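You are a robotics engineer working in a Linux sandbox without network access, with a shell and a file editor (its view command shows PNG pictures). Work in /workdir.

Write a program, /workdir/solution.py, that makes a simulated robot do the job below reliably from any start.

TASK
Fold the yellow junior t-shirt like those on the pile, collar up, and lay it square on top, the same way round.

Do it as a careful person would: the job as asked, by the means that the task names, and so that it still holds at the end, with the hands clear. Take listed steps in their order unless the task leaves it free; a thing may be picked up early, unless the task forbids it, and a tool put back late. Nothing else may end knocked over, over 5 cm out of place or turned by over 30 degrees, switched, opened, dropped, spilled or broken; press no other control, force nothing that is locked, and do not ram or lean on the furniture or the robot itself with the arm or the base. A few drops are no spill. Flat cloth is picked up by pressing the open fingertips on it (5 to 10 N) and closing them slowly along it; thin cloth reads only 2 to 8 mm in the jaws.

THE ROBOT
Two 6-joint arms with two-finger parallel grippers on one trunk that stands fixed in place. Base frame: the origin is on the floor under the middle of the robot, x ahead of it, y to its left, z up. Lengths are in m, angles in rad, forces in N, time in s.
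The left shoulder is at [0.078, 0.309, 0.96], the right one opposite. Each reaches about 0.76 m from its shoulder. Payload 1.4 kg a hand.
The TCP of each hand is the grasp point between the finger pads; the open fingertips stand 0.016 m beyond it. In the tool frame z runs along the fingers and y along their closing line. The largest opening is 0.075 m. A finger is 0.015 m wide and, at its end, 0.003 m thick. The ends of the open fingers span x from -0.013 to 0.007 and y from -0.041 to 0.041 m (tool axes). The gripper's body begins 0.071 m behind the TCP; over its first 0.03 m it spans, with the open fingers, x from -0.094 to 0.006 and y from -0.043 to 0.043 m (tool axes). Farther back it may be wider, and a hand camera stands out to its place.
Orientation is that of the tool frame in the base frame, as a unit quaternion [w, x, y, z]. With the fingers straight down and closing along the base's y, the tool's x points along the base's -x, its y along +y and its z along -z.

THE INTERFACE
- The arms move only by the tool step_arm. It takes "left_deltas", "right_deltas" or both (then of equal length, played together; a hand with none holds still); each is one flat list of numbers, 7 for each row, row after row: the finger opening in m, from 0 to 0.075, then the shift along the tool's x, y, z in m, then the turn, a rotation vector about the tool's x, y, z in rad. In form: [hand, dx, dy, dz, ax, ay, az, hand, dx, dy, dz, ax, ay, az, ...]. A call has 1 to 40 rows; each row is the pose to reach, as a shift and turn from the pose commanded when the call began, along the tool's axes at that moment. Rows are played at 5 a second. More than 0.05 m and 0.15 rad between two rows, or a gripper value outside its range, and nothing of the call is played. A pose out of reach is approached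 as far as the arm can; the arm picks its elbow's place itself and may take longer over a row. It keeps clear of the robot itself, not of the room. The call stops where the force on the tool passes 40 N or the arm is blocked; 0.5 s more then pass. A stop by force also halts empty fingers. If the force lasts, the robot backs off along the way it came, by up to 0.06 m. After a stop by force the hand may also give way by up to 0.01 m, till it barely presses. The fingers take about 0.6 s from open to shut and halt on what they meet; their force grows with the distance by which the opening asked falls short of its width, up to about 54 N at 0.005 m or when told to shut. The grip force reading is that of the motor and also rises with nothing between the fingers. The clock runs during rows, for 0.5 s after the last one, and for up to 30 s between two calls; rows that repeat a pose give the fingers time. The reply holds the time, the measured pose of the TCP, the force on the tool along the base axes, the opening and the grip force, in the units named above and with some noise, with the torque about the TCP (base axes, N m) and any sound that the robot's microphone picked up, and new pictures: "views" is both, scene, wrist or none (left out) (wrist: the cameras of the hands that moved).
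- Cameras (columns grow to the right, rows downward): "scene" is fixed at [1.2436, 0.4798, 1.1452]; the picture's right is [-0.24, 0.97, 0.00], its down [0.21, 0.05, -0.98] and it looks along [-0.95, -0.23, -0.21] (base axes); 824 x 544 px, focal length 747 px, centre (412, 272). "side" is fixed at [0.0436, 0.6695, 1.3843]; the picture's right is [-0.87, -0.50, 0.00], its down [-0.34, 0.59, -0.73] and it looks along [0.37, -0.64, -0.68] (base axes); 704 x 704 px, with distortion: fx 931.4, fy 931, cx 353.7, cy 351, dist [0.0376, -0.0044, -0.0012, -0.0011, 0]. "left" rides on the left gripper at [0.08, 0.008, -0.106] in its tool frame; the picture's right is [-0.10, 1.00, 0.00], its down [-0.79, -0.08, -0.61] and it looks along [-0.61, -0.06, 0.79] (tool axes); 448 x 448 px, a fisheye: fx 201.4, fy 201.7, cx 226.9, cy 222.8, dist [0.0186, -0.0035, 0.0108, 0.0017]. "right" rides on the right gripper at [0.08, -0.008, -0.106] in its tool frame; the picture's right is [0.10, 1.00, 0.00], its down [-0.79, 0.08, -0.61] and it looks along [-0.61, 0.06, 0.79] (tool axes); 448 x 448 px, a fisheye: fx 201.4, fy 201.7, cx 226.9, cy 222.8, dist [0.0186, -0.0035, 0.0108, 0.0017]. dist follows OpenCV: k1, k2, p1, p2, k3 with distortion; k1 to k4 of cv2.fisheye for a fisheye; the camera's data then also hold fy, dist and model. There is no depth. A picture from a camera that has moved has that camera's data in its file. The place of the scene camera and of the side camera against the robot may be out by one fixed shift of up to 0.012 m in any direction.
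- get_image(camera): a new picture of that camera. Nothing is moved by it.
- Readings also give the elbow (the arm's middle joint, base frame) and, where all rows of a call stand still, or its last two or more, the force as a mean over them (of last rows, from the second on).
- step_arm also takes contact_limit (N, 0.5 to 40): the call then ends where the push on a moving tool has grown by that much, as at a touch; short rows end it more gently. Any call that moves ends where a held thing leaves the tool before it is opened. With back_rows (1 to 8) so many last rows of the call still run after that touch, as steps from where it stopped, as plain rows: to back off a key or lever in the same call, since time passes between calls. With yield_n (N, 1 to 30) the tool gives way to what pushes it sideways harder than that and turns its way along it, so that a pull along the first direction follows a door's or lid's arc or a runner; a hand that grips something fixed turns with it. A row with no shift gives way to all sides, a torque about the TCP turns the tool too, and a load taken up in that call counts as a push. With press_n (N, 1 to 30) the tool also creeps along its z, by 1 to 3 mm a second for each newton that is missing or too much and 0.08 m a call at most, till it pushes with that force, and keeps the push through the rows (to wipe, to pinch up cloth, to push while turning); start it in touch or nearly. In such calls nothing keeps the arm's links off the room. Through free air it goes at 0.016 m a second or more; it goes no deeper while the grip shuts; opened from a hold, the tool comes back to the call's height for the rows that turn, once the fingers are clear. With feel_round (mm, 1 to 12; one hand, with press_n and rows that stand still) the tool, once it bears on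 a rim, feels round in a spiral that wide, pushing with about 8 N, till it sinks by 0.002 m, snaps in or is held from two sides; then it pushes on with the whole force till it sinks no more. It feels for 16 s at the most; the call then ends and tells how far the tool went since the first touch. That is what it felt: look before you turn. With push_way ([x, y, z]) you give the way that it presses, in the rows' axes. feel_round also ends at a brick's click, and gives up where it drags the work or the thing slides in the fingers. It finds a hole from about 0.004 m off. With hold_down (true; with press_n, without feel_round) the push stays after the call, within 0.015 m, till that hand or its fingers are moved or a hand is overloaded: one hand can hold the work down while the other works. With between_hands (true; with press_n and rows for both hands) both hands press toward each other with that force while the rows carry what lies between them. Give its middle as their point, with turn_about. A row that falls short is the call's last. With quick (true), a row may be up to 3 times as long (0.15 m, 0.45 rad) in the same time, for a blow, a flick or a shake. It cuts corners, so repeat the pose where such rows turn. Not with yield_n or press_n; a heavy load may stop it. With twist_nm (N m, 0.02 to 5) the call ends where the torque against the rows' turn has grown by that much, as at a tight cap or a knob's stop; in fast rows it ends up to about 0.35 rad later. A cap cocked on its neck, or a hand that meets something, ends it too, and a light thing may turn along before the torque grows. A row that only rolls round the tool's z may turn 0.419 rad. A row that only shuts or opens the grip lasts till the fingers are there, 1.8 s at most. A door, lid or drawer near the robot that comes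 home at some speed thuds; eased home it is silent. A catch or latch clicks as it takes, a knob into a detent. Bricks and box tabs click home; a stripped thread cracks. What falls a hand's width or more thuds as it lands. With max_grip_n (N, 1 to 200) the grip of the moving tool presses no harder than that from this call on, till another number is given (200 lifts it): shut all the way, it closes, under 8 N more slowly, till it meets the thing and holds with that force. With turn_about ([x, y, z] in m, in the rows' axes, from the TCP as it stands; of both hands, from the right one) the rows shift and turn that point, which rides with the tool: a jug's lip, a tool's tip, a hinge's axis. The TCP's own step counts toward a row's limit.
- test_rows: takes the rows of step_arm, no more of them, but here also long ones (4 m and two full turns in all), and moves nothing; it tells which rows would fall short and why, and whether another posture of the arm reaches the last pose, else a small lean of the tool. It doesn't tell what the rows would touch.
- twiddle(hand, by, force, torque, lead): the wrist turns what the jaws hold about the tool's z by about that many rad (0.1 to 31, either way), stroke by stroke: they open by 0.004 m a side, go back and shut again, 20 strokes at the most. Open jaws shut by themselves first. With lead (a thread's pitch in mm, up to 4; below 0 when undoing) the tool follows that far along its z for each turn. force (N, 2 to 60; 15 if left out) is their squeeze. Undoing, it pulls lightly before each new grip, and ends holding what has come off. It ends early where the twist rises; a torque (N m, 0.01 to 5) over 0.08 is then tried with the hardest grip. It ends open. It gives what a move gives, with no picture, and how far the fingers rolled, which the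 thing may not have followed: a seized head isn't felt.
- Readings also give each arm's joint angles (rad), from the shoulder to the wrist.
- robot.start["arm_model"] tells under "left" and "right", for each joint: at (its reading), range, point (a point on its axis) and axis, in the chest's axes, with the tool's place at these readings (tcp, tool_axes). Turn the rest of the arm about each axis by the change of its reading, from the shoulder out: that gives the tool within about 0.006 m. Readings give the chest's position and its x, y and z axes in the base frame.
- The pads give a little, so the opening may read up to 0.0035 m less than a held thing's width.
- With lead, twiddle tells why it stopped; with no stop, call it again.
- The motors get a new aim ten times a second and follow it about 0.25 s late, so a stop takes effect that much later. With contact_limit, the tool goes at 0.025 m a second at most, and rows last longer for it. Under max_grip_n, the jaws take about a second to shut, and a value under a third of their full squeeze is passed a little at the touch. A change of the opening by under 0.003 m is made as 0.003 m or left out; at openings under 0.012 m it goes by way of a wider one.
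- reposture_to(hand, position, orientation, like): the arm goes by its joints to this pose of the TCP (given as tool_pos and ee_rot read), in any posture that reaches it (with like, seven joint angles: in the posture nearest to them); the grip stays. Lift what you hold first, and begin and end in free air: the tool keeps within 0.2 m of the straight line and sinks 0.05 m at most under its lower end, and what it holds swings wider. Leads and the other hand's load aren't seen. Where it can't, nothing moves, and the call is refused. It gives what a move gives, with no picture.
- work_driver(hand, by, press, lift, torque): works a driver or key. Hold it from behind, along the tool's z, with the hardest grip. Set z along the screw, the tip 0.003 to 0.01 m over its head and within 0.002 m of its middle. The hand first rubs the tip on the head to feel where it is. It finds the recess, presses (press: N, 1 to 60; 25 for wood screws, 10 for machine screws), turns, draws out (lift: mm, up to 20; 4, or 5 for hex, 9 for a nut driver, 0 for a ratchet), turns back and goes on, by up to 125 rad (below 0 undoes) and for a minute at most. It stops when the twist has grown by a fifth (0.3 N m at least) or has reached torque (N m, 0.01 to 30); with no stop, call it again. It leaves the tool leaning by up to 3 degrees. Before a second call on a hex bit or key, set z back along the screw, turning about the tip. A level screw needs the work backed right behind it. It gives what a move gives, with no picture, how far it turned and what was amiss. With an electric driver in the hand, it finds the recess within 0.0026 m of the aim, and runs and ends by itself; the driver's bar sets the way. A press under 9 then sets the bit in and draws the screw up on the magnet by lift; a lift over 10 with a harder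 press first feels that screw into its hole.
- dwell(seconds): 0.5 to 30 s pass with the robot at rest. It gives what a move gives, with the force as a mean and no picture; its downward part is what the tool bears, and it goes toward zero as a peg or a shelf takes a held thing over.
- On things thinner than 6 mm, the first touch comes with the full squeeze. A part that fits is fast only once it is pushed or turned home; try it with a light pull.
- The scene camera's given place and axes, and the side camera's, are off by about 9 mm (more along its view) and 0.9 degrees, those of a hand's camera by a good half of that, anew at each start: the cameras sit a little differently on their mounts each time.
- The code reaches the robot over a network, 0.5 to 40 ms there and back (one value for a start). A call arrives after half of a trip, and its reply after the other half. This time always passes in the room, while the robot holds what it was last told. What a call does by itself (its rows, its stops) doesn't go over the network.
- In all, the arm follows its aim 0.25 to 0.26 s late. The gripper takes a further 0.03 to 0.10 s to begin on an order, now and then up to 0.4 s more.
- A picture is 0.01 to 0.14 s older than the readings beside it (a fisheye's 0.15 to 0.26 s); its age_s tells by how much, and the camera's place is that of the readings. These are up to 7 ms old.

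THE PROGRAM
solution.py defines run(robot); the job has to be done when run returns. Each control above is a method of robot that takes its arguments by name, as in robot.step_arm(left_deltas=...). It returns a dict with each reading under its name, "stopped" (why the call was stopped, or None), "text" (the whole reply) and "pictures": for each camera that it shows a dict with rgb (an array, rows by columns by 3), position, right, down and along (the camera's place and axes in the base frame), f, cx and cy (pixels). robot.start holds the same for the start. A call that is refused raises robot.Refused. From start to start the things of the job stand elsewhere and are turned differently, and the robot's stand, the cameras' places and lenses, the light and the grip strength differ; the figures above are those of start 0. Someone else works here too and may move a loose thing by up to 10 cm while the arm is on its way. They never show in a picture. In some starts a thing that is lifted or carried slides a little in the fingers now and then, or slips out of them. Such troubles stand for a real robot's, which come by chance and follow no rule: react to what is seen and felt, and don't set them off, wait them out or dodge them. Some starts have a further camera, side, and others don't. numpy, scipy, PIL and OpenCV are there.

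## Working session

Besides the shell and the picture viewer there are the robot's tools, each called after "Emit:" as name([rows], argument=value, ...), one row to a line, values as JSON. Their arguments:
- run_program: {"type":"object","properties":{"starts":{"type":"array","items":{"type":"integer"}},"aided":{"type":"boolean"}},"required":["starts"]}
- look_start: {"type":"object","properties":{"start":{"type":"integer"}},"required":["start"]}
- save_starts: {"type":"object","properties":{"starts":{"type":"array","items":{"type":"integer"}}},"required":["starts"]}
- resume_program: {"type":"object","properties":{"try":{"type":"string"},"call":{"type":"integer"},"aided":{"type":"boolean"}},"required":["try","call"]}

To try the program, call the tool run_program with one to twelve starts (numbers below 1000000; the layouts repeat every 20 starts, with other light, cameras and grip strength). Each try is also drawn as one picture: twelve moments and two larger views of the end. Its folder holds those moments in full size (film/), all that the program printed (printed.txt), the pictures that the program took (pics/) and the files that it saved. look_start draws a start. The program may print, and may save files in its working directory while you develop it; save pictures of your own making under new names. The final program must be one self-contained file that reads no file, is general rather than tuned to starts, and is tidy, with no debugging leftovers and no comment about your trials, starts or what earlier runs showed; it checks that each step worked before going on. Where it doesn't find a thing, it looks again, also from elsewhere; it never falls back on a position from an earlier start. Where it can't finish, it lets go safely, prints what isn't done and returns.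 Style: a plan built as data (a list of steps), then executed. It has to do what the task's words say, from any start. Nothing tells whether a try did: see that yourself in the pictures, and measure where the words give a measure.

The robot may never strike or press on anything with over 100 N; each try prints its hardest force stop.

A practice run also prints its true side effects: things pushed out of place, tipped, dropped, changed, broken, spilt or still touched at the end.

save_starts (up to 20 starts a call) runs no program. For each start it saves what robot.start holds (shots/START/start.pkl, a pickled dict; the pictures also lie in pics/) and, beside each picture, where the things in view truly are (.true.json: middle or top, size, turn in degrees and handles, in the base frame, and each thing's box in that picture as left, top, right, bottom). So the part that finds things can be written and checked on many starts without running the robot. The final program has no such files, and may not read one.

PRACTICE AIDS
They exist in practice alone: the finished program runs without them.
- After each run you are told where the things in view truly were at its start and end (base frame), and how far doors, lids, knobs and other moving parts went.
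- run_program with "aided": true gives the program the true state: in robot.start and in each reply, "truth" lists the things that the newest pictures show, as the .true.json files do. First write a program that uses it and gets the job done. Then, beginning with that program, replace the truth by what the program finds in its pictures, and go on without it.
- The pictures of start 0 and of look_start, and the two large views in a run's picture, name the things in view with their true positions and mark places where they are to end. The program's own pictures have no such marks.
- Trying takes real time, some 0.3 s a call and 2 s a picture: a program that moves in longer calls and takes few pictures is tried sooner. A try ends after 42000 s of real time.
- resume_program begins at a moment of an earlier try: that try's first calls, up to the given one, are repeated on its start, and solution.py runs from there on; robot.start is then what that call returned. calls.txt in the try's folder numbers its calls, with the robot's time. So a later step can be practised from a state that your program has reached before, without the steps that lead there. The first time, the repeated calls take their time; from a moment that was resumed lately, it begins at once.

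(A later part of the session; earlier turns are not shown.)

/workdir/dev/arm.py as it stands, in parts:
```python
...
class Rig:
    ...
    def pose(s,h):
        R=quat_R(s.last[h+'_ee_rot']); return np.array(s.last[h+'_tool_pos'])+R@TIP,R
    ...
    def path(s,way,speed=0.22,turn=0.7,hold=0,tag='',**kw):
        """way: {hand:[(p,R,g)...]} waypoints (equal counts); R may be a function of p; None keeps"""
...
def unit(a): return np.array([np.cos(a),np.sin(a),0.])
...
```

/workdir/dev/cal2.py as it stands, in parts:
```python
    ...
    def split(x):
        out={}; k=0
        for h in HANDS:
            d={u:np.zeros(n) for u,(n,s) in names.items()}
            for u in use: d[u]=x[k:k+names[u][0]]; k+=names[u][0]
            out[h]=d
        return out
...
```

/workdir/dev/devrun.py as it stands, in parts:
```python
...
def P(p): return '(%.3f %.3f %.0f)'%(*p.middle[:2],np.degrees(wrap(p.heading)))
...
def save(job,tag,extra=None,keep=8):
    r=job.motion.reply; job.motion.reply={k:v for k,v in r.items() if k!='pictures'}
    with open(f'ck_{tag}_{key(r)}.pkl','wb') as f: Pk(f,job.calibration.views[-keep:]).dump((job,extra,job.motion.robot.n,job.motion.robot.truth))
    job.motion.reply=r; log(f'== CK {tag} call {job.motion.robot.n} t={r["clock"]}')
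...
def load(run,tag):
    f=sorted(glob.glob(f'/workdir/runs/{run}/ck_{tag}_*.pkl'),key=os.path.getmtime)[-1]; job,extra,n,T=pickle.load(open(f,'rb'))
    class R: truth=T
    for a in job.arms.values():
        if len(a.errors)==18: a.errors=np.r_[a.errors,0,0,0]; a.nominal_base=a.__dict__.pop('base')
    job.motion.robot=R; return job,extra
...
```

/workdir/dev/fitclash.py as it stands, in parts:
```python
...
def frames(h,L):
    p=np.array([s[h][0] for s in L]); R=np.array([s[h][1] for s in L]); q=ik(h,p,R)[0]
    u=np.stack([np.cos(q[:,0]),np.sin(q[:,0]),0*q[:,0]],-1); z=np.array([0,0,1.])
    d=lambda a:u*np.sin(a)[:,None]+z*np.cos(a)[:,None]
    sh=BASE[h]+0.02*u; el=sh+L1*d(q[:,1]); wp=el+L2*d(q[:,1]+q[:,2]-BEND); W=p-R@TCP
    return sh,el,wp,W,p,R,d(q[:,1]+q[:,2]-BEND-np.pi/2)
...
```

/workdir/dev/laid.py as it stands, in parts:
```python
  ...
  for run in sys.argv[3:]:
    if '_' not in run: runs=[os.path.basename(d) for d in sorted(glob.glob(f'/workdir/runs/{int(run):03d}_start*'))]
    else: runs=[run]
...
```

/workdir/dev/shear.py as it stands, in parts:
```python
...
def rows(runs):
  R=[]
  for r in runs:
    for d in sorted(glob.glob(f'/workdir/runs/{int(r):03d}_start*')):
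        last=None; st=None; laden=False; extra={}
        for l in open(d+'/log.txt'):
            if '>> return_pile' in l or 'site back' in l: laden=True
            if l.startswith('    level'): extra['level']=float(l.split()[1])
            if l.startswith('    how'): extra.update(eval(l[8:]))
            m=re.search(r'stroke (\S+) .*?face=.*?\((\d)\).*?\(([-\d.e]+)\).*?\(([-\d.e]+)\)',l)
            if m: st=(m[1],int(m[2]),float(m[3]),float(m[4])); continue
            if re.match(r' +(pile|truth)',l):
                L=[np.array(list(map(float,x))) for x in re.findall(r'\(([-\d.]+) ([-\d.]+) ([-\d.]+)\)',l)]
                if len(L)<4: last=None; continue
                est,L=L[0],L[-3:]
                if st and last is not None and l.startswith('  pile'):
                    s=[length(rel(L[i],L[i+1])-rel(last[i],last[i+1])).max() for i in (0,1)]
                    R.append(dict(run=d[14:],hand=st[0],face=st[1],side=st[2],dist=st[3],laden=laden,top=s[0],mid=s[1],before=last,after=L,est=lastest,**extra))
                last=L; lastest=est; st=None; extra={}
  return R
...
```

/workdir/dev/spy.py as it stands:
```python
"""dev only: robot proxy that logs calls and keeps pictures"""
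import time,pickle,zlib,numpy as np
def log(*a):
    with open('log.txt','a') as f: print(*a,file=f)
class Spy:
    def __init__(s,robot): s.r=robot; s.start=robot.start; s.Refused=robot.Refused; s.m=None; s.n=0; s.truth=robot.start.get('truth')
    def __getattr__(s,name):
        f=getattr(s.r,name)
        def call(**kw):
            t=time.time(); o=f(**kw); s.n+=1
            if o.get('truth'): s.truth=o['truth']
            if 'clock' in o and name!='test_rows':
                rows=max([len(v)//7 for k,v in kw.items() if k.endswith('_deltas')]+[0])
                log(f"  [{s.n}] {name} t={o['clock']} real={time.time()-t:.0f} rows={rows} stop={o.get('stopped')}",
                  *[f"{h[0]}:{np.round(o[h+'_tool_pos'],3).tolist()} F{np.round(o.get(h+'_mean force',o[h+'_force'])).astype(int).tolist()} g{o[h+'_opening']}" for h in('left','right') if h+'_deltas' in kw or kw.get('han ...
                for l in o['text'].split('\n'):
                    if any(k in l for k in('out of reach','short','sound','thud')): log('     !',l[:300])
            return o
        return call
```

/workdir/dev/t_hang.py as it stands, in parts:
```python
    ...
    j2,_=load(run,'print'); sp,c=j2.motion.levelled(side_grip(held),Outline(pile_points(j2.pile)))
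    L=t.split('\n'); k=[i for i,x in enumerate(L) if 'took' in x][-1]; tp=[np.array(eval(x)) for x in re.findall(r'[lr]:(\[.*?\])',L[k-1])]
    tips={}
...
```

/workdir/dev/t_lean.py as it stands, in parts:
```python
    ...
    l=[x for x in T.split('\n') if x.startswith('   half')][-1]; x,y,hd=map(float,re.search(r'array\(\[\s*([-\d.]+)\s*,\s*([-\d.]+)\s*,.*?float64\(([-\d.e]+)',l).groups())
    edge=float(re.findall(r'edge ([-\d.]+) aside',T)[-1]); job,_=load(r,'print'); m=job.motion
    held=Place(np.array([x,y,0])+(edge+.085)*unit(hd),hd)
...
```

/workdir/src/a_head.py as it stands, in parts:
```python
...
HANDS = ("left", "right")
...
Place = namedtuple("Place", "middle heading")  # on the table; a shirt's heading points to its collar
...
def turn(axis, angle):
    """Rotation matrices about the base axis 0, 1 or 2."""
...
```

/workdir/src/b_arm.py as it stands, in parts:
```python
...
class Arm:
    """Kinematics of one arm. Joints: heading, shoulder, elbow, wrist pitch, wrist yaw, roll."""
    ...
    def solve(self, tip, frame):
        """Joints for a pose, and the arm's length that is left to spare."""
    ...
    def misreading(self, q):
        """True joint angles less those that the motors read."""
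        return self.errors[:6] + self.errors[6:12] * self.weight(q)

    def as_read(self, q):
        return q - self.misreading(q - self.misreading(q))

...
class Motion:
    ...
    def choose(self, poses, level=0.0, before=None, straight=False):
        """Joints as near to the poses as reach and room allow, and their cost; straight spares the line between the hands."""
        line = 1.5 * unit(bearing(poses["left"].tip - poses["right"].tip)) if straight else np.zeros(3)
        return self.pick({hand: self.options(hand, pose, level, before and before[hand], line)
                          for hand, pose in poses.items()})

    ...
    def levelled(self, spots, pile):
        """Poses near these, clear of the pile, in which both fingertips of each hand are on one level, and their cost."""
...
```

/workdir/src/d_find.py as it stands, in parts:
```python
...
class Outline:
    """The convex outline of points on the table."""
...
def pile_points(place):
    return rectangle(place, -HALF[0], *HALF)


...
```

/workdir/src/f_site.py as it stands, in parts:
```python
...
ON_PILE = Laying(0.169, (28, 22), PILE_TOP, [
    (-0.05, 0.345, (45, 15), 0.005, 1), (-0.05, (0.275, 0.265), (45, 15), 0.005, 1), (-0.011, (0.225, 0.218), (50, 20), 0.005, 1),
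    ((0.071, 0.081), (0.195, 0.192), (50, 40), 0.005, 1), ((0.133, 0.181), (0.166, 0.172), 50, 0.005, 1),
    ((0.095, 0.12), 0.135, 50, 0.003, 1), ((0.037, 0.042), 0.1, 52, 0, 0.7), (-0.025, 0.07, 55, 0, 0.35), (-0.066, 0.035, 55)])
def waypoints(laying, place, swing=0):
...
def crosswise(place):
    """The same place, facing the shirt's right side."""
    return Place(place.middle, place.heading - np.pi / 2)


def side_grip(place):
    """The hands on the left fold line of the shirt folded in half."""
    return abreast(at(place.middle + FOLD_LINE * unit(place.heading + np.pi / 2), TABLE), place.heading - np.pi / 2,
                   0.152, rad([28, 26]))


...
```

```bash
cd /workdir; cat dev/devrun.py | head -120; grep -n -A14 'fold_onto_pile' runs/124_start418/log.txt | cut -c1-700; cat dev/t_size.py
```

```text
"""dev only: checkpoints and logging around the job"""
import sys,os,glob,pickle,copyreg,time,traceback; sys.path.insert(0,'/workdir/dev')
import main
from main import *
from spy import Spy,log
np.set_printoptions(precision=3,suppress=True,linewidth=200)
def P(p): return '(%.3f %.3f %.0f)'%(*p.middle[:2],np.degrees(wrap(p.heading)))
def truth(job):
    T=job.motion.robot.truth or []
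    sh=[t for t in T if t['name'].startswith('yellow')]; pl=sorted([t for t in T if t['name'].startswith('folded')],key=lambda t:-t['centre'][2])
    return (sh[0] if sh else None),(Place(at(pl[0]['centre'],0),rad(pl[0]['yaw']+90)) if pl else None)
class Pk(pickle.Pickler):
    def __init__(s,f,keep): super().__init__(f); s.keep=keep
    def reducer_override(s,o):
        if isinstance(o,Spy): return (type(None),())
        if isinstance(o,View) and not any(o is k for k in s.keep): return (copyreg._reconstructor,(View,object,None),{k:v for k,v in o.__dict__.items() if k not in('rgb','clear','yellow','red','green')})
        return NotImplemented
def key(r): return '%.1f_%.3f_%.3f'%(r['clock'],r['left_tool_pos'][0],r['right_tool_pos'][1])
def save(job,tag,extra=None,keep=8):
    r=job.motion.reply; job.motion.reply={k:v for k,v in r.items() if k!='pictures'}
    with open(f'ck_{tag}_{key(r)}.pkl','wb') as f: Pk(f,job.calibration.views[-keep:]).dump((job,extra,job.motion.robot.n,job.motion.robot.truth))
    job.motion.reply=r; log(f'== CK {tag} call {job.motion.robot.n} t={r["clock"]}')
def start(robot):
    spy=Spy(robot)
    if robot.start['clock']==0: return Job(spy),None
    s=os.getcwd().split('_start')[1]; c=[]
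    for f in glob.glob(f'/workdir/runs/*_start{s}/ck_*.pkl'):
        t,x,y=map(float,f[:-4].split('_')[-3:]); c.append((abs(t-robot.start['clock'])*.002+abs(x-robot.start['left_tool_pos'][0])+abs(y-robot.start['right_tool_pos'][1]),-os.path.getmtime(f),f))
    d,_,f=min(c); job,extra,spy.n,_=pickle.load(open(f,'rb')); log('resumed',f,d)
    job.motion.robot=spy; job.motion.reply=robot.start
    return job,extra
def load(run,tag):
    f=sorted(glob.glob(f'/workdir/runs/{run}/ck_{tag}_*.pkl'),key=os.path.getmtime)[-1]; job,extra,n,T=pickle.load(open(f,'rb'))
    class R: truth=T
    for a in job.arms.values():
        if len(a.errors)==18: a.errors=np.r_[a.errors,0,0,0]; a.nominal_base=a.__dict__.pop('base')
    job.motion.robot=R; return job,extra
def L(job): return [(*t['centre'][:2],(t['yaw']+270)%360-180) for t in sorted([t for t in job.motion.robot.truth if t['name'].startswith('folded')],key=lambda t:-t['centre'][2])]
def layers(job): return ' '.join('(%.3f %.3f %.0f)'%l for l in L(job))

def brief(job):
    sh,_=truth(job)
    return 'open %.2f hem %s sleeves %s neck %s'%(sh['lies_open'],*[np.array(sh['own_corners'])[k:k+2].tolist() for k in(0,2)],sh['neck'])+' corners %s top %s'%(sh['corners'],sh['top_z']) if sh else '-'
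def hook(job,tag):
    if tag=='hang': job.motion.robot.get_image(camera='scene'); job.motion.robot.get_image(camera='right')
    elif tag=='setback': job.motion.robot.get_image(camera='scene'); return
    elif tag=='missed': snap(job.motion); job.motion.robot.get_image(camera='scene'); log('  truth',brief(job)); return
    elif tag=='pushed': log('  pile',P(job.pile),'true',layers(job)); return
    else: log('  truth',brief(job),'pile',P(job.pile),layers(job))
    job.count=getattr(job,'count',0)+1; save(job,tag+(str(job.count) if tag=='hang' else ''),keep=4)
Job.log=Motion.log=staticmethod(log); Job.hook=hook

def steps(job,*names):
    try:
        for n in names: log('>>',n); getattr(job,n)()
        log('>> done')
    except Exception as e:
        log('>> FAILED',repr(e),traceback.format_exc()[-600:])
    import resource; log('mem',resource.getrusage(0).ru_maxrss//1024,'cpu',round(time.process_time()))
def number(): return int(os.getcwd().split('_start')[1].split('_')[0])

def go(job,first=0):
    job.__dict__.setdefault('failures',0)
    try: execute(job,first); log('>> done')
    except Exception as e: log('>> CRASH',repr(e),traceback.format_exc()[-900:])
    log('  final',brief(job),layers(job))

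def snap(m):
    for c in HANDS: m.robot.get_image(camera=c)
def closeups():
    take,lg=Job.take,Motion.let_go
    def take2(s,*a,**k): take(s,*a,**k); snap(s.motion)
    def let_go(m,hands,*a): snap(m); lg(m,hands,*a); snap(m)
    Job.take=take2; Motion.let_go=let_go

def lay(job,path,film=False,speed=.11,width=.16,lean=20,**kw):
    """from the 'hang' checkpoint of the last fold"""
    m=job.motion; mid=(m.pose('left').tip+m.pose('right').tip)/2; u=unit(job.pile.heading)
    goal=Place(job.pile.middle+((mid-job.pile.middle)@u)*u,job.pile.heading)
    W=[waypoints(Laying(width,lean,PILE_TOP,[p[:3]],(0,0),0),crosswise(Place(goal.middle+(p[3] if len(p)>3 else 0)*u,goal.heading)))[0] for p in path]
    for part in ([[w] for w in W] if film else [W]):
        job.carry(part,speed=speed,exact=True,**kw)
        if film:
            m.robot.get_image(camera='scene')
            log('   at',*[np.round((m.arms[h].pose(m.reached(h)).tip-at(job.pile.middle,PILE_TOP))@turn(2,job.pile.heading-np.pi/2),3) for h in HANDS],*[np.round(np.degrees(np.arcsin(m.pose(h).frame[:,2]@unit(job.pile.heading-np.pi/2)))) for h in HANDS])
    m.let_go(HANDS,.025); job.middle,job.top_print=job.pile.middle,(np.zeros(3),0.); job.inspect()
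def runno(): return int(os.path.basename(os.getcwd()).split('_')[0])
def report(m,paths):
    for h,(p,f) in paths.items():
        w=bearing(p.tip[1]-p.tip[0]); T=[t for t in m.trace if t[0]==h]; e=np.array([t[1]-t[2] for t in T])
        W=bearing(np.array([f[max(1,min(k,5))] for k in range(7)])) if len(paths)==1 else np.full(7,w)
        ends=Pusher.FINGERTIPS@p.frame[3].T; lead=ends[(ends@unit(W[3])).argmax()]; z=p.frame[3][:,2]; I=lambda v:np.round(np.asarray(v)).astype(int).tolist()
        log('    how',dict(z=I(e[:6,2]*1e3),al=I((e*unit(W)).sum(1)[:6]*1e3),lead=I((lead[2]-ends[:,2].min())*1e3),tilt=I(np.degrees(np.arctan2(z@unit(W[3]),-z[2]))),lean=I(np.degrees(np.arctan2(z@unit(W[3]+np.pi/2),-z[2]))),cam=I(np.degrees(wrap(bearing(-p.frame[3][:,0]*-1)-W[3]))),end=I(T[5][1][:2]*1e3)))
Motion.report=report

def lay2(job,path=None,film=False,speed=.11,back=0.,**kw):
    """from the 'hang' checkpoint of the last fold, with the stops after the first"""
    m=job.motion; mid=(m.pose('left').tip+m.pose('right').tip)/2; u=unit(job.pile.heading)
    goal=Place(job.pile.middle+((mid-job.pile.middle)@u-.005-back)*u,job.pile.heading)
    W=waypoints(ON_PILE._replace(path=path or ON_PILE.path[1:],**kw),crosswise(goal))
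    for part in ([[w] for w in W] if film else [W]):
        job.carry(part,speed=speed,exact=True)
        if film:
            m.robot.get_image(camera=film)
            log('   at',*[np.round((m.arms[h].pose(m.reached(h)).tip-at(job.pile.middle,PILE_TOP))@turn(2,job.pile.heading-np.pi/2),3) for h in HANDS],*[np.round(np.degrees(np.arcsin(m.pose(h).frame[:,2]@unit(job.pile.heading-np.pi/2)))) for h in HANDS])
    m.let_go(HANDS,.025); job.middle,job.top_print=job.pile.middle,(np.zeros(3),0.); job.inspect()

def hang_poses(place,z,width=.169,lean=(28,22),tilt=(45,45),twist=(0,0),dz=0.,skew=0.,roll=(0,0)):
    """hands over a place (heading = way the main panel faces); twist>0 turns the hand to the left"""
    P={}
    for i,h in enumerate(HANDS):
        s=1-2*i; p=abreast(at(place.middle,z+s*dz/2)+s*skew/2*unit(place.heading),place.heading,width,rad(lean[i]),rad(tilt[i]))[h]
        P[h]=Pose(p.tip,turn(2,rad(twist[i]))@p.frame@turn(2,-rad(roll[i])))
    return P
def angles(m,heading):
    out=[]
    for i,h in enumerate(HANDS):
        F=turn(2,heading).T@m.arms[h].pose(m.reached(h)).frame; z=F[:,2]; y=F[:,1]*np.sign(F[0,1]+F[2,1])
        out.append('%s lean %.0f tilt %.0f ytw %.0f'%(h[0],np.degrees(np.arcsin(z[1]))*(2*i-1),np.degrees(np.arctan2(z[0],-z[2])),np.degrees(np.arcsin(y[1]))))
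    return ' | '.join(out)+' w %.3f ten %.3f'%(length(m.tip('left')-m.tip('right')),m.tension())
229:>> fold_onto_pile
230-  [158] step_arm t=355.7 real=2 rows=5 stop=None l:[0.36, 0.425, 0.979] F[0, 0, -2] g0.0152 r:[0.543, -0.15, 0.942] F[-6, -2, -2] g0.0164
231-  [159] step_arm t=360.8 real=5 rows=22 stop=None l:[0.492, -0.213, 1.0] F[-3, 5, 0] g0.0152 r:[0.369, -0.424, 0.979] F[4, -1, 1] g0.0164
232-  [160] step_arm t=366.5 real=5 rows=23 stop=None l:[0.507, 0.169, 1.049] F[0, -1, -1] g0.0152 r:[0.364, 0.038, 1.037] F[-3, -2, -2] g0.0164
233-  [161] step_arm t=369.8 real=3 rows=13 stop=None l:[0.373, 0.24, 1.033] F[3, -1, 2] g0.0152 r:[0.45, 0.036, 1.042] F[4, 2, 2] g0.0164
234-  truth open 0.51 hem [[0.292, 0.266, 0.742], [0.577, 0.139, 0.741]] sleeves [[0.61, 0.057, 0.741], [0.325, 0.246, 0.748]] neck [0.464, 0.244, 0.742] corners [[0.269, 0.27, 0.748], [0.237, 0.101, 0.761], [0.521, -0.027, 0.756], [0.604, 0.127, 0.752]] top 0.767 pile (0.586 -0.188 96) (0.592 -0.191 96) (0.593 -0.194 96) (0.598 -0.192 95)
235-== CK print call 161 t=369.8
236-   half Place(middle=array([0.414, 0.155, 0.   ]), heading=np.float64(1.1645039042209016)) -0.126588272790422 0.10895315409318222 (np.float64(-0.126588272790422), np.float64(0.10895315409318222)) 1.0
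237-   edge -0.124 aside -0.007
238-   take cost 0.00
239-  [162] step_arm t=373.9 real=3 rows=11 stop=None l:[0.352, 0.23, 0.905] F[-1, -1, 1] g0.0742 r:[0.284, 0.09, 0.916] F[0, -2, 0] g0.074
240-  [163] step_arm t=375.9 real=5 rows=7 stop=None l:[0.358, 0.229, 0.784] F[0, 0, 1] g0.0742 r:[0.283, 0.094, 0.79] F[0, -2, 2] g0.074
241-  [164] step_arm t=377.0 real=15 rows=3 stop=None l:[0.359, 0.228, 0.761] F[0, 1, 11] g0.0742 r:[0.284, 0.099, 0.768] F[0, -1, 6] g0.074
242-  [165] step_arm t=381.6 real=107 rows=10 stop=None l:[0.347, 0.233, 0.759] F[1, 0, 12] g0.006 r:[0.28, 0.1, 0.765] F[-2, -1, 10] g0.006
243-   took [0.006, 0.006]
from devrun import *
def rel(p,pl): return np.round((np.array(p)-at(pl.middle,PILE_TOP))@turn(2,pl.heading)*1e3).astype(int)
for d in sorted(sum([glob.glob(f'/workdir/runs/{int(r):03d}_start*') for r in sys.argv[1:]],[])):
    run=os.path.basename(d)
    if not glob.glob(d+'/ck_laid*'): continue
    job,_=load(run,'laid'); sh,pl=truth(job); C=np.array([rel(p,pl) for p in sh['corners']])
    print(run,'mid',rel(sh['centre'],pl)[:2],'neck',rel(sh['neck'],pl),'corners',C[:,:2].tolist(),'top',sh['top_z'],sh.get('size'))
print(sh); print([t for t in job.motion.robot.truth if t['name'].startswith('folded')][0])
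```

```bash
cd /workdir; sed -n 243,275p runs/124_start418/log.txt | cut -c1-420; for r in 107 108 109 111 124; do echo $r $(ls runs/${r}_*/ck_laid* 2>/dev/null | wc -l) $(ls runs/${r}_*/ck_* 2>/dev/null | wc -l) $(ls runs/${r}_*/log.txt | wc -l); done; grep -n 'goal = Place' dev/src_1*/g_job.py; grep -n ' grip = ' dev/src_1*/g_job.py; df -h /workdir | tail -1; du -sh runs
```

```text
   took [0.006, 0.006]
  [166] step_arm t=387.8 real=138 rows=28 stop=None l:[0.508, -0.116, 1.16] F[-6, 5, -6] g0.006 r:[0.529, -0.282, 1.166] F[-2, 3, -4] g0.006
== CK hang8 call 168 t=387.8
  [169] step_arm t=394.9 real=167 rows=32 stop=None l:[0.499, -0.138, 0.866] F[1, -2, 1] g0.006 r:[0.528, -0.298, 0.854] F[2, 2, 1] g0.006
  [170] step_arm t=396.3 real=28 rows=3 stop=None l:[0.5, -0.136, 0.866] F[0, 0, 1] g0.025 r:[0.528, -0.303, 0.854] F[1, 0, 1] g0.025
  [171] step_arm t=397.4 real=23 rows=3 stop=None l:[0.463, -0.109, 0.87] F[4, -4, -3] g0.025 r:[0.497, -0.329, 0.88] F[3, 0, -2] g0.025
  [172] step_arm t=398.4 real=12 rows=2 stop=None l:[0.461, -0.105, 0.907] F[1, 0, -3] g0.025 r:[0.49, -0.329, 0.909] F[0, 2, -2] g0.025
>> pat_down
  [173] step_arm t=400.6 real=3 rows=8 stop=None l:[0.561, -0.106, 1.101] F[-4, 4, -2] g0.015 r:[0.536, -0.26, 0.998] F[-4, -1, -1] g0.0148
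  [174] step_arm t=409.4 real=6 rows=40 stop=None l:[0.502, -0.111, 1.019] F[1, -2, 0] g0.015 r:[0.651, -0.251, 1.077] F[-4, 0, -2] g0.0148
  [175] step_arm t=410.5 real=2 rows=3 stop=None l:[0.482, -0.148, 1.027] F[-4, 6, -2] g0.015 r:[0.651, -0.251, 1.077] F[-5, -1, -2] g0.0148
  truth open 0.32 hem [[0.55, -0.117, 0.804], [0.617, -0.12, 0.807]] sleeves [[0.593, -0.155, 0.803], [0.519, -0.141, 0.818]] neck [0.569, -0.073, 0.793] corners [[0.488, -0.084, 0.818], [0.515, -0.301, 0.838], [0.694, -0.279, 0.822], [0.674, -0.073, 0.813]] top 0.845 pile (0.586 -0.188 96) (0.592 -0.191 96) (0.593 -0.194 96) (0.598 -0.192 95)
== CK laid call 175 t=410.5
   top print (array([-0.031, -0.016,  0.   ]), np.float64(-0.07856115866579216))
   bulges [array([46., 76.]), array([-0., 82.]), array([-45.,  77.]), array([-90.,  69.]), array([-78., -57.]), array([77., 43.])]
  [176] step_arm t=416.4 real=4 rows=19 stop=None l:[0.366, 0.425, 0.983] F[2, 1, 0] g0.015 r:[0.507, -0.152, 0.912] F[-9, -2, -2] g0.0298
  [177] step_arm t=419.4 real=49 rows=12 stop=None r:[0.509, -0.15, 0.832] F[-5, -1, 2] g0.0296
    pat [('right', np.float64(0.013242624272095549))]
  [178] step_arm t=420.7 real=32 rows=4 stop=None r:[0.504, -0.151, 0.906] F[-3, -1, -2] g0.0298
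  [179] step_arm t=421.7 real=2 rows=2 stop=None l:[0.365, 0.426, 0.983] F[2, 1, 1] g0.015 r:[0.505, -0.193, 0.905] F[4, 1, 2] g0.0298
  [180] step_arm t=424.9 real=55 rows=13 stop=None r:[0.506, -0.193, 0.826] F[5, 1, 4] g0.0296
    pat [('right', np.float64(0.008396587562989666))]
  [181] step_arm t=426.2 real=31 rows=4 stop=None r:[0.505, -0.194, 0.912] F[7, 2, 0] g0.0298
  [182] step_arm t=427.2 real=3 rows=2 stop=None l:[0.365, 0.425, 0.983] F[2, 1, 1] g0.015 r:[0.516, -0.238, 0.909] F[-7, -1, -2] g0.0298
  [183] step_arm t=430.3 real=49 rows=13 stop=None r:[0.514, -0.238, 0.828] F[4, 1, 3] g0.0296
    pat [('right', np.float64(0.009614935649246092))]
  [184] step_arm t=431.7 real=24 rows=4 stop=None r:[0.514, -0.239, 0.912] F[6, 1, 1] g0.0298
  [185] step_arm t=432.8 real=6 rows=2 stop=None l:[0.365, 0.426, 0.983] F[2, 0, 1] g0.015 r:[0.527, -0.283, 0.913] F[4, 0, 1] g0.0298
  [186] step_arm t=435.8 real=30 rows=12 stop=None r:[0.528, -0.284, 0.829] F[-4, 0, 1] g0.0298
    pat [('right', np.float64(0.010491413099641966))]
  [187] step_arm t=437.1 real=23 rows=4 stop=None r:[0.524, -0.285, 0.911] F[-4, 1, -1] g0.0298
  [188] step_arm t=438.5 real=1 rows=4 stop=None l:[0.365, 0.426, 0.983] F[2, 0, 0] g0.015 r:[0.642, -0.264, 0.905] F[-4, 0, -1] g0.0298
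  [189] step_arm t=441.5 real=33 rows=12 stop=None r:[0.648, -0.263, 0.837] F[-4, -1, 1] g0.0298
107 27 126 12
108 23 116 12
109 29 151 12
111 24 122 12
124 6 97 12
dev/src_107/g_job.py:245:        goal = Place(self.pile.middle + (grip - (front + back) / 2 + 0.009) * unit(self.pile.heading), self.pile.heading)
dev/src_108/g_job.py:248:        goal = Place(self.pile.middle + (grip - (front + back) / 2 + 0.009) * unit(self.pile.heading), self.pile.heading)
dev/src_109/g_job.py:248:        goal = Place(self.pile.middle + (grip - (front + back) / 2 + 0.013) * unit(self.pile.heading), self.pile.heading)
dev/src_110/g_job.py:248:        goal = Place(self.pile.middle + (grip - (front + back) / 2 + 0.013) * unit(self.pile.heading), self.pile.heading)
dev/src_111/g_job.py:262:        goal = Place(self.pile.middle + (grip - (front + back) / 2 + 0.013) * unit(self.pile.heading), self.pile.heading)
dev/src_124/g_job.py:263:        goal = Place(self.pile.middle + (grip - (front + back) / 2 + 0.013) * unit(self.pile.heading), self.pile.heading)
dev/src_125/g_job.py:263:        goal = Place(self.pile.middle + (grip - (front + back) / 2 + 0.013) * unit(self.pile.heading), self.pile.heading)
dev/src_107/g_job.py:242:        grip = edge + 0.091 - 0.005 * self.failures
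dev/src_108/g_job.py:245:        grip = edge + 0.091 - 0.005 * self.failures
dev/src_109/g_job.py:245:        grip = edge + 0.085 - 0.004 * self.failures
dev/src_110/g_job.py:245:        grip = edge + 0.085 - 0.004 * self.failures
dev/src_111/g_job.py:259:        grip = edge + 0.085 - 0.004 * self.failures
dev/src_124/g_job.py:260:        grip = edge + 0.085 - 0.004 * self.failures
dev/src_125/g_job.py:260:        grip = edge + 0.085 - 0.004 * self.failures
/dev/vda        252G   40G   43G  49% /
38G	runs
```

```bash
cd /workdir/dev; cat > t_along.py <<'EOF'
from devrun import *
import re,ast
num=r'([-\d.]+)'
def parse(line):
    neck=np.array(ast.literal_eval(re.search(r'neck (\[.*?\])',line)[1])); C=np.array(ast.literal_eval(re.search(r'corners (\[\[.*?\]\])',line)[1]))
    Ps=[Place(np.array([float(x),float(y),0]),rad(float(h))) for x,y,h in re.findall(rf'\({num} {num} {num}\)',line)]
    return neck,C,Ps
def rel(p,pl): return ((np.array(p)-pl.middle)@turn(2,pl.heading)*1e3)[...,:2]
for run in sys.argv[1:]:
  for d in sorted(glob.glob(f'/workdir/runs/{int(run):03d}_start*')):
    r=os.path.basename(d); T=open(d+'/log.txt').read()
    if 'CK laid' not in T: continue
    T=T[T.rindex('>> fold_onto_pile'):]; Ls=T.split('\n')
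    l=[x for x in Ls if x.startswith('   half')][-1]; x,y,hd,back,front=map(float,re.search(r'array\(\[\s*([-\d.]+)\s*,\s*([-\d.]+)\s*,.*?float64\(([-\d.e]+)\)\) (\S+) (\S+)',l).groups())
    seen=Place(np.array([x,y,0]),hd); edge=float(re.findall(r'edge ([-\d.]+) aside',T)[-1])
    tr=[x for x in Ls if x.startswith('  truth') and 'neck' in x]
    try:
        n0,C0,P0=parse(tr[0]); n1,C1,P1=parse(tr[1]); n2,C2,P2=parse(tr[-1])
        true=P2[1]
    except Exception as e: print(r,'-',e); continue
    c=rel(C2,true); a=np.sort(c[:,0]); b=np.sort(c[:,1])
    print(r,'L%2d'%(int(r[-3:])%20),'half: back %4.0f edge %4.0f front %4.0f trueneck %4.0f'%(back*1e3,edge*1e3,front*1e3,rel(n0,seen)[0]),'| pile err %3.0f %3.0f'%tuple(rel(P2[0].middle,true)),'| neck %4.0f %3.0f z %.3f'%(*rel(n2,true),n2[2]),'ends',a.round(),'sides',b.round(),'B',P(true),'A',P(seen))
EOF
python3 t_along.py 107 108 109 111 124
```

```text
Traceback (most recent call last):
  File "/workdir/dev/t_along.py", line 15, in <module>
    seen=Place(np.array([x,y,0]),hd); edge=float(re.findall(r'edge ([-\d.]+) aside',T)[-1])
                                                 ~~~~~~~~~~~~~~~~~~~~~~~~~~~~~~~~~~~~~^^^^
IndexError: list index out of range
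```

```bash
cd /workdir/dev; python3 t_along.py 108 109 111 124
```

```text
108_start242 L 2 half: back -128 edge -127 front  109 trueneck   98 | pile err   1   3 | neck  104   7 z 0.804 ends [-119. -115.   90.   90.] sides [-103.  -90.   89.  103.] B (0.399 -0.279 80) A (0.509 0.044 57)
108_start245 L 5 half: back -123 edge -122 front  109 trueneck   96 | pile err   2   2 | neck  112   9 z 0.804 ends [-112. -101.   94.  106.] sides [-98. -90.  98.  99.] B (0.401 -0.279 91) A (0.510 0.042 57)
108_start248 L 8 half: back -122 edge -122 front  110 trueneck   98 | pile err   1   3 | neck  104  14 z 0.804 ends [-118. -106.   92.  100.] sides [-102.  -91.   85.  100.] B (0.466 -0.270 76) A (0.471 0.073 57)
108_start249 L 9 half: back -133 edge -130 front  111 trueneck  100 | pile err   2   4 | neck  115  -1 z 0.802 ends [-113. -111.   97.  104.] sides [-97. -88.  93. 100.] B (0.405 -0.283 93) A (0.506 0.041 58)
108_start250 L10 half: back -121 edge -120 front  110 trueneck  101 | pile err   0   5 | neck  103  15 z 0.804 ends [-112. -110.   97.   99.] sides [-99. -93.  97.  98.] B (0.383 -0.284 79) A (0.475 0.038 57)
108_start251 L11 half: back -122 edge -121 front  112 trueneck  104 | pile err   2   5 | neck  111  -1 z 0.804 ends [-107. -100.   93.  108.] sides [-103. -101.   85.   89.] B (0.442 -0.216 71) A (0.486 0.108 55)
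108_start252 L12 half: back -123 edge -121 front  112 trueneck  106 | pile err  -1   2 | neck  103   3 z 0.804 ends [-119. -115.   88.   94.] sides [-100.  -96.   90.   96.] B (0.429 -0.282 69) A (0.477 0.038 56)
108_start255 L15 half: back -126 edge -123 front  108 trueneck  106 | pile err  -1   2 | neck  111  13 z 0.805 ends [-113. -112.   92.   99.] sides [-96. -85.  94. 102.] B (0.391 -0.282 93) A (0.501 0.044 58)
108_start264 L 4 half: back -126 edge -122 front  111 trueneck  106 | pile err   3   5 | neck  112  -5 z 0.804 ends [-112.  -72.   91.   95.] sides [-112. -110.   87.  100.] B (0.608 -0.143 93) A (0.432 0.210 66)
108_start266 L 6 half: back -131 edge -130 front  107 trueneck   99 | pile err   1  -0 | neck  108 -19 z 0.804 ends [-112. -103.   92.  104.] sides [-105.  -81.   87.   90.] B (0.578 -0.157 106) A (0.482 0.189 56)
109_start260 L 0 half: back -126 edge -111 front  115 trueneck  103 | pile err   6   2 | neck  117 -41 z 0.802 ends [-127.  -79.  114.  118.] sides [-98. -94.  90.  94.] B (0.408 0.324 100) A (0.558 0.024 42)
109_start262 L 2 half: back -127 edge -126 front  108 trueneck   98 | pile err   1   3 | neck  116   0 z 0.804 ends [-112. -103.  102.  110.] sides [-101.  -90.   92.   96.] B (0.399 -0.280 79) A (0.540 0.019 57)
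109_start264 L 4 half: back -130 edge -131 front  107 trueneck   95 | pile err   6   4 | neck  121  12 z 0.801 ends [-108. -106.  111.  113.] sides [-92. -89.  87.  97.] B (0.604 -0.139 100) A (0.383 0.184 76)
109_start267 L 7 half: back -117 edge -117 front  106 trueneck  101 | pile err   2   4 | neck  108   2 z 0.805 ends [-103.  -93.  101.  101.] sides [-91. -86.  87.  89.] B (0.444 -0.272 68) A (0.489 0.041 57)
109_start268 L 8 half: back -115 edge -113 front  110 trueneck   96 | pile err   2   4 | neck  106   1 z 0.804 ends [-111. -106.   90.  100.] sides [-94. -92.  80. 102.] B (0.435 -0.252 74) A (0.502 0.089 57)
109_start269 L 9 half: back -130 edge -129 front  107 trueneck   98 | pile err  -0   3 | neck  107   5 z 0.804 ends [-114. -111.   95.  104.] sides [-102.  -88.   89.   99.] B (0.459 -0.256 70) A (0.501 0.082 56)
109_start270 L10 half: back -120 edge -119 front  106 trueneck   98 | pile err  -2   3 | neck  112  15 z 0.804 ends [-109. -104.  101.  104.] sides [-107.  -92.   87.   98.] B (0.428 -0.275 72) A (0.491 0.054 56)
109_start273 L13 half: back -124 edge -122 front  111 trueneck  106 | pile err   1  -4 | neck  122   9 z 0.800 ends [-107.  -92.  108.  112.] sides [-98. -89.  83.  90.] B (0.422 -0.267 74) A (0.495 0.074 57)
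109_start278 L18 half: back -125 edge -122 front  113 trueneck  110 | pile err   2   4 | neck  129 -11 z 0.794 ends [-105.  -99.   98.  110.] sides [-105.  -86.   88.  112.] B (0.603 -0.176 101) A (0.412 0.153 67)
109_start284 L 4 half: back -119 edge -118 front  112 trueneck   96 | pile err   4   4 | neck  118  24 z 0.803 ends [-103. -102.  106.  117.] sides [-100.  -86.   94.   99.] B (0.585 -0.150 90) A (0.384 0.192 75)
109_start300 L 0 half: back -141 edge -104 front  113 trueneck   98 | pile err   5   3 | neck  121  -5 z 0.801 ends [-84. -77.  88. 128.] sides [-126.  -99.   91.   95.] B (0.394 0.328 99) A (0.562 0.017 48)
111_start420 L 0 half: back -121 edge -121 front  106 trueneck   96 | pile err   5   2 | neck  116  -4 z 0.802 ends [-104.  -90.  101.  103.] sides [-98. -95.  96.  97.] B (0.397 0.352 100) A (0.584 0.042 37)
111_start426 L 6 half: back -130 edge -127 front  112 trueneck  103 | pile err   2   3 | neck  127   8 z 0.790 ends [-104.  -92.  109.  127.] sides [-99. -96.  91.  95.] B (0.584 -0.152 101) A (0.393 0.187 63)
111_start429 L 9 half: back -132 edge -132 front  108 trueneck  100 | pile err   0   4 | neck  118  14 z 0.804 ends [-110. -101.   97.  111.] sides [-94. -93.  94.  98.] B (0.394 -0.269 79) A (0.507 0.048 57)
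111_start430 L10 half: back -131 edge -131 front  111 trueneck  103 | pile err  -2   3 | neck  113  14 z 0.804 ends [-115. -114.   93.  102.] sides [-100.  -95.   89.   96.] B (0.438 -0.256 73) A (0.501 0.091 56)
111_start437 L17 half: back -118 edge -118 front  110 trueneck   99 | pile err   2   1 | neck  105  13 z 0.804 ends [-111. -110.   82.   99.] sides [-95. -86.  90. 110.] B (0.425 -0.286 89) A (0.510 0.042 55)
111_start439 L19 half: back -133 edge -127 front  111 trueneck   96 | pile err   3   1 | neck  108 -24 z 0.804 ends [-119. -107.   80.   93.] sides [-106.  -68.   89.  100.] B (0.427 -0.259 69) A (0.505 0.078 59)
111_start440 L 0 half: back -136 edge -135 front  110 trueneck  107 | pile err   6   2 | neck  125 -30 z 0.793 ends [-120.  -89.  102.  126.] sides [-99. -82.  94.  96.] B (0.415 0.320 97) A (0.594 0.044 42)
111_start446 L 6 half: back -127 edge -119 front  113 trueneck  107 | pile err   1   3 | neck  123  11 z 0.796 ends [-107.  -93.   95.  111.] sides [-108. -103.  103.  116.] B (0.600 -0.160 99) A (0.384 0.190 70)
111_start460 L 0 half: back -122 edge -123 front  112 trueneck   98 | pile err   4   1 | neck  113 -10 z 0.803 ends [-95. -94.  90. 114.] sides [-106.  -85.   94.   98.] B (0.402 0.347 101) A (0.560 0.088 41)
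124_start384 L 4 half: back -126 edge -123 front  108 trueneck  104 | pile err   5   3 | neck  121  12 z 0.796 ends [-106.  -97.  106.  116.] sides [-105.  -84.   87.  107.] B (0.585 -0.161 99) A (0.414 0.175 64)
124_start386 L 6 half: back -129 edge -129 front  107 trueneck  104 | pile err   1   2 | neck  124  11 z 0.796 ends [-97. -91. 103. 119.] sides [-100.  -97.   93.   95.] B (0.577 -0.155 101) A (0.419 0.176 65)
124_start400 L 0 half: back -123 edge -122 front  108 trueneck  105 | pile err   6   2 | neck  125   8 z 0.794 ends [-87. -86.  99. 122.] sides [-104.  -98.   91.  101.] B (0.405 0.317 99) A (0.594 0.032 45)
124_start401 L 1 half: back -130 edge -127 front  109 trueneck  101 | pile err   3   1 | neck  124  -8 z 0.801 ends [-112. -111.  101.  102.] sides [-102.  -90.   83.   95.] B (0.419 -0.253 73) A (0.501 0.089 57)
124_start404 L 4 half: back -124 edge -121 front  111 trueneck  101 | pile err   4   5 | neck  119   7 z 0.801 ends [-108. -104.  108.  111.] sides [-106.  -99.   93.   97.] B (0.600 -0.157 89) A (0.426 0.203 66)
124_start405 L 5 half: back -120 edge -120 front  108 trueneck  100 | pile err   0   0 | neck  114  -1 z 0.804 ends [-107. -106.   90.   99.] sides [-106.  -95.   86.  107.] B (0.413 -0.272 59) A (0.511 0.034 57)
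124_start406 L 6 half: back -129 edge -127 front  111 trueneck  102 | pile err   3   1 | neck  124   2 z 0.788 ends [-98. -96. 114. 116.] sides [-94. -92.  96.  99.] B (0.589 -0.161 101) A (0.423 0.165 65)
124_start409 L 9 half: back -129 edge -127 front  108 trueneck  106 | pile err   1   5 | neck  122   7 z 0.795 ends [-108.  -99.  103.  115.] sides [-106.  -89.   85.  100.] B (0.450 -0.254 70) A (0.496 0.068 56)
124_start410 L10 half: back -131 edge -127 front  107 trueneck  108 | pile err   0   4 | neck  124   2 z 0.798 ends [-109. -104.  102.  111.] sides [-95. -94.  90. 101.] B (0.431 -0.261 65) A (0.472 0.074 58)
124_start417 L17 half: back -128 edge -126 front  112 trueneck  101 | pile err   3   1 | neck  114   7 z 0.804 ends [-110. -105.   98.  106.] sides [-98. -93.  93. 102.] B (0.423 -0.228 66) A (0.502 0.110 56)
124_start418 L18 half: back -127 edge -124 front  109 trueneck  102 | pile err   4   6 | neck  120   7 z 0.790 ends [-100.  -98.  109.  117.] sides [-95. -93.  94.  95.] B (0.592 -0.191 96) A (0.414 0.155 67)
124_start419 L19 half: back -128 edge -126 front  112 trueneck   98 | pile err   1   1 | neck  118  -2 z 0.804 ends [-110. -105.  103.  106.] sides [-102.  -87.   89.   97.] B (0.429 -0.240 69) A (0.499 0.100 58)
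```

```bash
cd /workdir/dev; cat > t_along2.py <<'EOF'
from devrun import *
import re,ast
num=r'([-\d.]+)'
def parse(line):
    neck=np.array(ast.literal_eval(re.search(r'neck (\[.*?\])',line)[1])); C=np.array(ast.literal_eval(re.search(r'corners (\[\[.*?\]\])',line)[1]))
    Ps=[Place(np.array([float(x),float(y),0]),rad(float(h))) for x,y,h in re.findall(rf'\({num} {num} {num}\)',line)]
    return neck,C,Ps
def rel(p,pl): return ((np.array(p)-pl.middle)@turn(2,pl.heading)*1e3)[...,:2]
def tips(line,m,frames):
    out={}
    for h in HANDS:
        p=np.array(ast.literal_eval(re.search(h[0]+r':(\[.*?\])',line)[1])); a=m.arms[h]
        F=a.pose(a.as_read(a.solve(*frames[h])[0])).frame; q=a.solve(p+F@Arm.TIP+a.errors[18:],F)[0]; out[h]=a.pose(q+a.misreading(q)).tip
    return out
rows=[]
for run in sys.argv[1:]:
  for d in sorted(glob.glob(f'/workdir/runs/{int(run):03d}_start*')):
    r=os.path.basename(d); T=open(d+'/log.txt').read()
    if 'CK laid' not in T: continue
    T=T[T.rindex('>> fold_onto_pile'):]; Ls=T.split('\n')
    l=[x for x in Ls if x.startswith('   half')][-1]; x,y,hd,back,front=map(float,re.search(r'array\(\[\s*([-\d.]+)\s*,\s*([-\d.]+)\s*,.*?float64\(([-\d.e]+)\)\) (\S+) (\S+)',l).groups())
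    seen=Place(np.array([x,y,0]),hd); edge=float(re.findall(r'edge ([-\d.]+) aside',T)[-1])
    tr=[x for x in Ls if x.startswith('  truth') and 'neck' in x]
    n0,C0,P0=parse(tr[0]); n2,C2,P2=parse(tr[-1]); true=P2[1]
    f=max(glob.glob(d+'/ck_*.pkl'),key=lambda f:float(f.split('_')[-3])); m=pickle.load(open(f,'rb'))[0].motion
    grip=edge+.085; held=Place(seen.middle+grip*unit(hd),hd); pile=P0[0]
    sp,_=m.levelled(side_grip(held),Outline(pile_points(pile)))
    i=[k for k,x in enumerate(Ls) if x.startswith('   took')][-1]; A=tips(Ls[i-1],m,sp); A0=tips(Ls[i-2],m,sp)
    goal=Place(pile.middle+(grip-(front+back)/2+.013)*unit(pile.heading),pile.heading)
    W=waypoints(ON_PILE,crosswise(goal))[-1]; J=m.choose(W,straight=True)[0]; W={h:m.arms[h].pose(J[h]) for h in HANDS}
    j=[k for k,x in enumerate(Ls) if k>i and 'g0.02' in x][0]; B=tips(Ls[j-1],m,W)
    e=lambda X,Y,h:[(X[k]-Y[k].tip)@unit(h)*1e3 for k in HANDS]
    c=rel(C2,true); a=np.sort(c[:,0]); neck=rel(n2,true)[0]+.6*(.804-n2[2])*1e3; pe=rel(P2[0].middle,true)[0]
    lean=[np.degrees(np.arcsin(sp[h].frame[:,2]@unit(hd))) for h in HANDS]; lean2=[np.degrees(np.arcsin(W[h].frame[:,2]@unit(pile.heading))) for h in HANDS]
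    y=(neck+a[:2].mean())/2
    rows.append([int(run),y,pe,*e(A0,sp,hd),*e(A,sp,hd),*e(B,W,pile.heading),*lean,*lean2])
    print(r,'L%2d'%(int(r[-3:])%20),'y %3.0f pile %2.0f touch %3.0f %3.0f pinch %3.0f %3.0f release %3.0f %3.0f lean %3.0f %3.0f end %3.0f %3.0f'%tuple(rows[-1][1:]))
np.save('/tmp/along.npy',rows)
EOF
python3 t_along2.py 109 111 124
```

```text
109_start260 L 0 y   8 pile  6 touch   4  11 pinch  -2  10 release  -3  12 lean -19  30 end -24  22
109_start262 L 2 y   4 pile  1 touch   2   4 pinch   2   4 release  -9   4 lean -28  18 end -28  17
109_start264 L 4 y   8 pile  6 touch   0   8 pinch  -2   8 release  -6  10 lean -28  28 end -28  22
109_start267 L 7 y   5 pile  2 touch   2  12 pinch   1  10 release  -9   5 lean -28  26 end -28  19
109_start268 L 8 y  -2 pile  2 touch   1  14 pinch   0  14 release  -9   6 lean -28  26 end -28  20
109_start269 L 9 y  -3 pile -0 touch   1  10 pinch  -1   9 release -11   7 lean -28  26 end -28  20
109_start270 L10 y   3 pile -2 touch   1  10 pinch  -1   8 release -10   5 lean -28  26 end -28  20
109_start273 L13 y  13 pile  1 touch  -1  15 pinch  -2  16 release  -9  10 lean -28  26 end -28  21
109_start278 L18 y  17 pile  2 touch  -1   7 pinch  -3   9 release  -8  10 lean -28  26 end -28  22
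109_start284 L 4 y   8 pile  4 touch   1  10 pinch  -0  10 release  -7   6 lean -28  18 end -28  22
109_start300 L 0 y  21 pile  5 touch  -3   3 pinch  -4   4 release  -9   4 lean -25  26 end -26  22
111_start420 L 0 y  10 pile  5 touch   3  12 pinch   1  12 release -10  12 lean  -9  34 end -25  22
111_start426 L 6 y  19 pile  2 touch  -6  -4 pinch  -5  -4 release  -8   0 lean -33  14 end -28  22
111_start429 L 9 y   6 pile  0 touch   2   9 pinch   0   6 release -10   5 lean -28  26 end -28  23
111_start430 L10 y  -1 pile -2 touch   3   8 pinch   0   7 release  -8   3 lean -28  26 end -28  20
111_start437 L17 y  -3 pile  2 touch   3  12 pinch   1  11 release -11   7 lean -28  26 end -28  22
111_start439 L19 y  -2 pile  3 touch   0  10 pinch  -1  10 release -12   6 lean -28  26 end -28  18
111_start440 L 0 y  14 pile  6 touch   3  11 pinch   1  12 release  -7  14 lean -12  34 end -28  22
111_start446 L 6 y  14 pile  1 touch  -2  -0 pinch  -5  -1 release  -8   1 lean -28  23 end -28  22
111_start460 L 0 y  10 pile  4 touch   3   8 pinch   1  10 release  -6  10 lean -24  26 end -24  22
124_start384 L 4 y  12 pile  5 touch   0  10 pinch   1   9 release  -8   9 lean -28  26 end -28  22
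124_start386 L 6 y  18 pile  1 touch   2  11 pinch   2  11 release  -6   5 lean -28  26 end -28  22
124_start400 L 0 y  22 pile  6 touch  -3   8 pinch  -4   7 release -10   9 lean  -8  38 end -24  22
124_start401 L 1 y   7 pile  3 touch   1   7 pinch  -0   7 release  -8   3 lean -28  26 end -28  19
124_start404 L 4 y   7 pile  4 touch  -1  11 pinch  -2  11 release -10   3 lean -28  26 end -28  22
124_start405 L 5 y   3 pile  0 touch   1   7 pinch   1   7 release  -8   8 lean -28  26 end -28  19
124_start406 L 6 y  18 pile  3 touch   1   6 pinch   1   5 release  -8   6 lean -28  26 end -28  22
124_start409 L 9 y  12 pile  1 touch  -0   8 pinch  -1   6 release  -8   4 lean -28  26 end -28  19
124_start410 L10 y  11 pile  0 touch   2   8 pinch   0   8 release  -6   5 lean -28  26 end -28  18
124_start417 L17 y   3 pile  3 touch   2   8 pinch   0   7 release  -8   8 lean -28  26 end -28  22
124_start418 L18 y  15 pile  4 touch  -1   8 pinch  -1   7 release  -7   8 lean -28  26 end -28  22
124_start419 L19 y   5 pile  1 touch   1  13 pinch   0  13 release -12   8 lean -28  26 end -28  22
```

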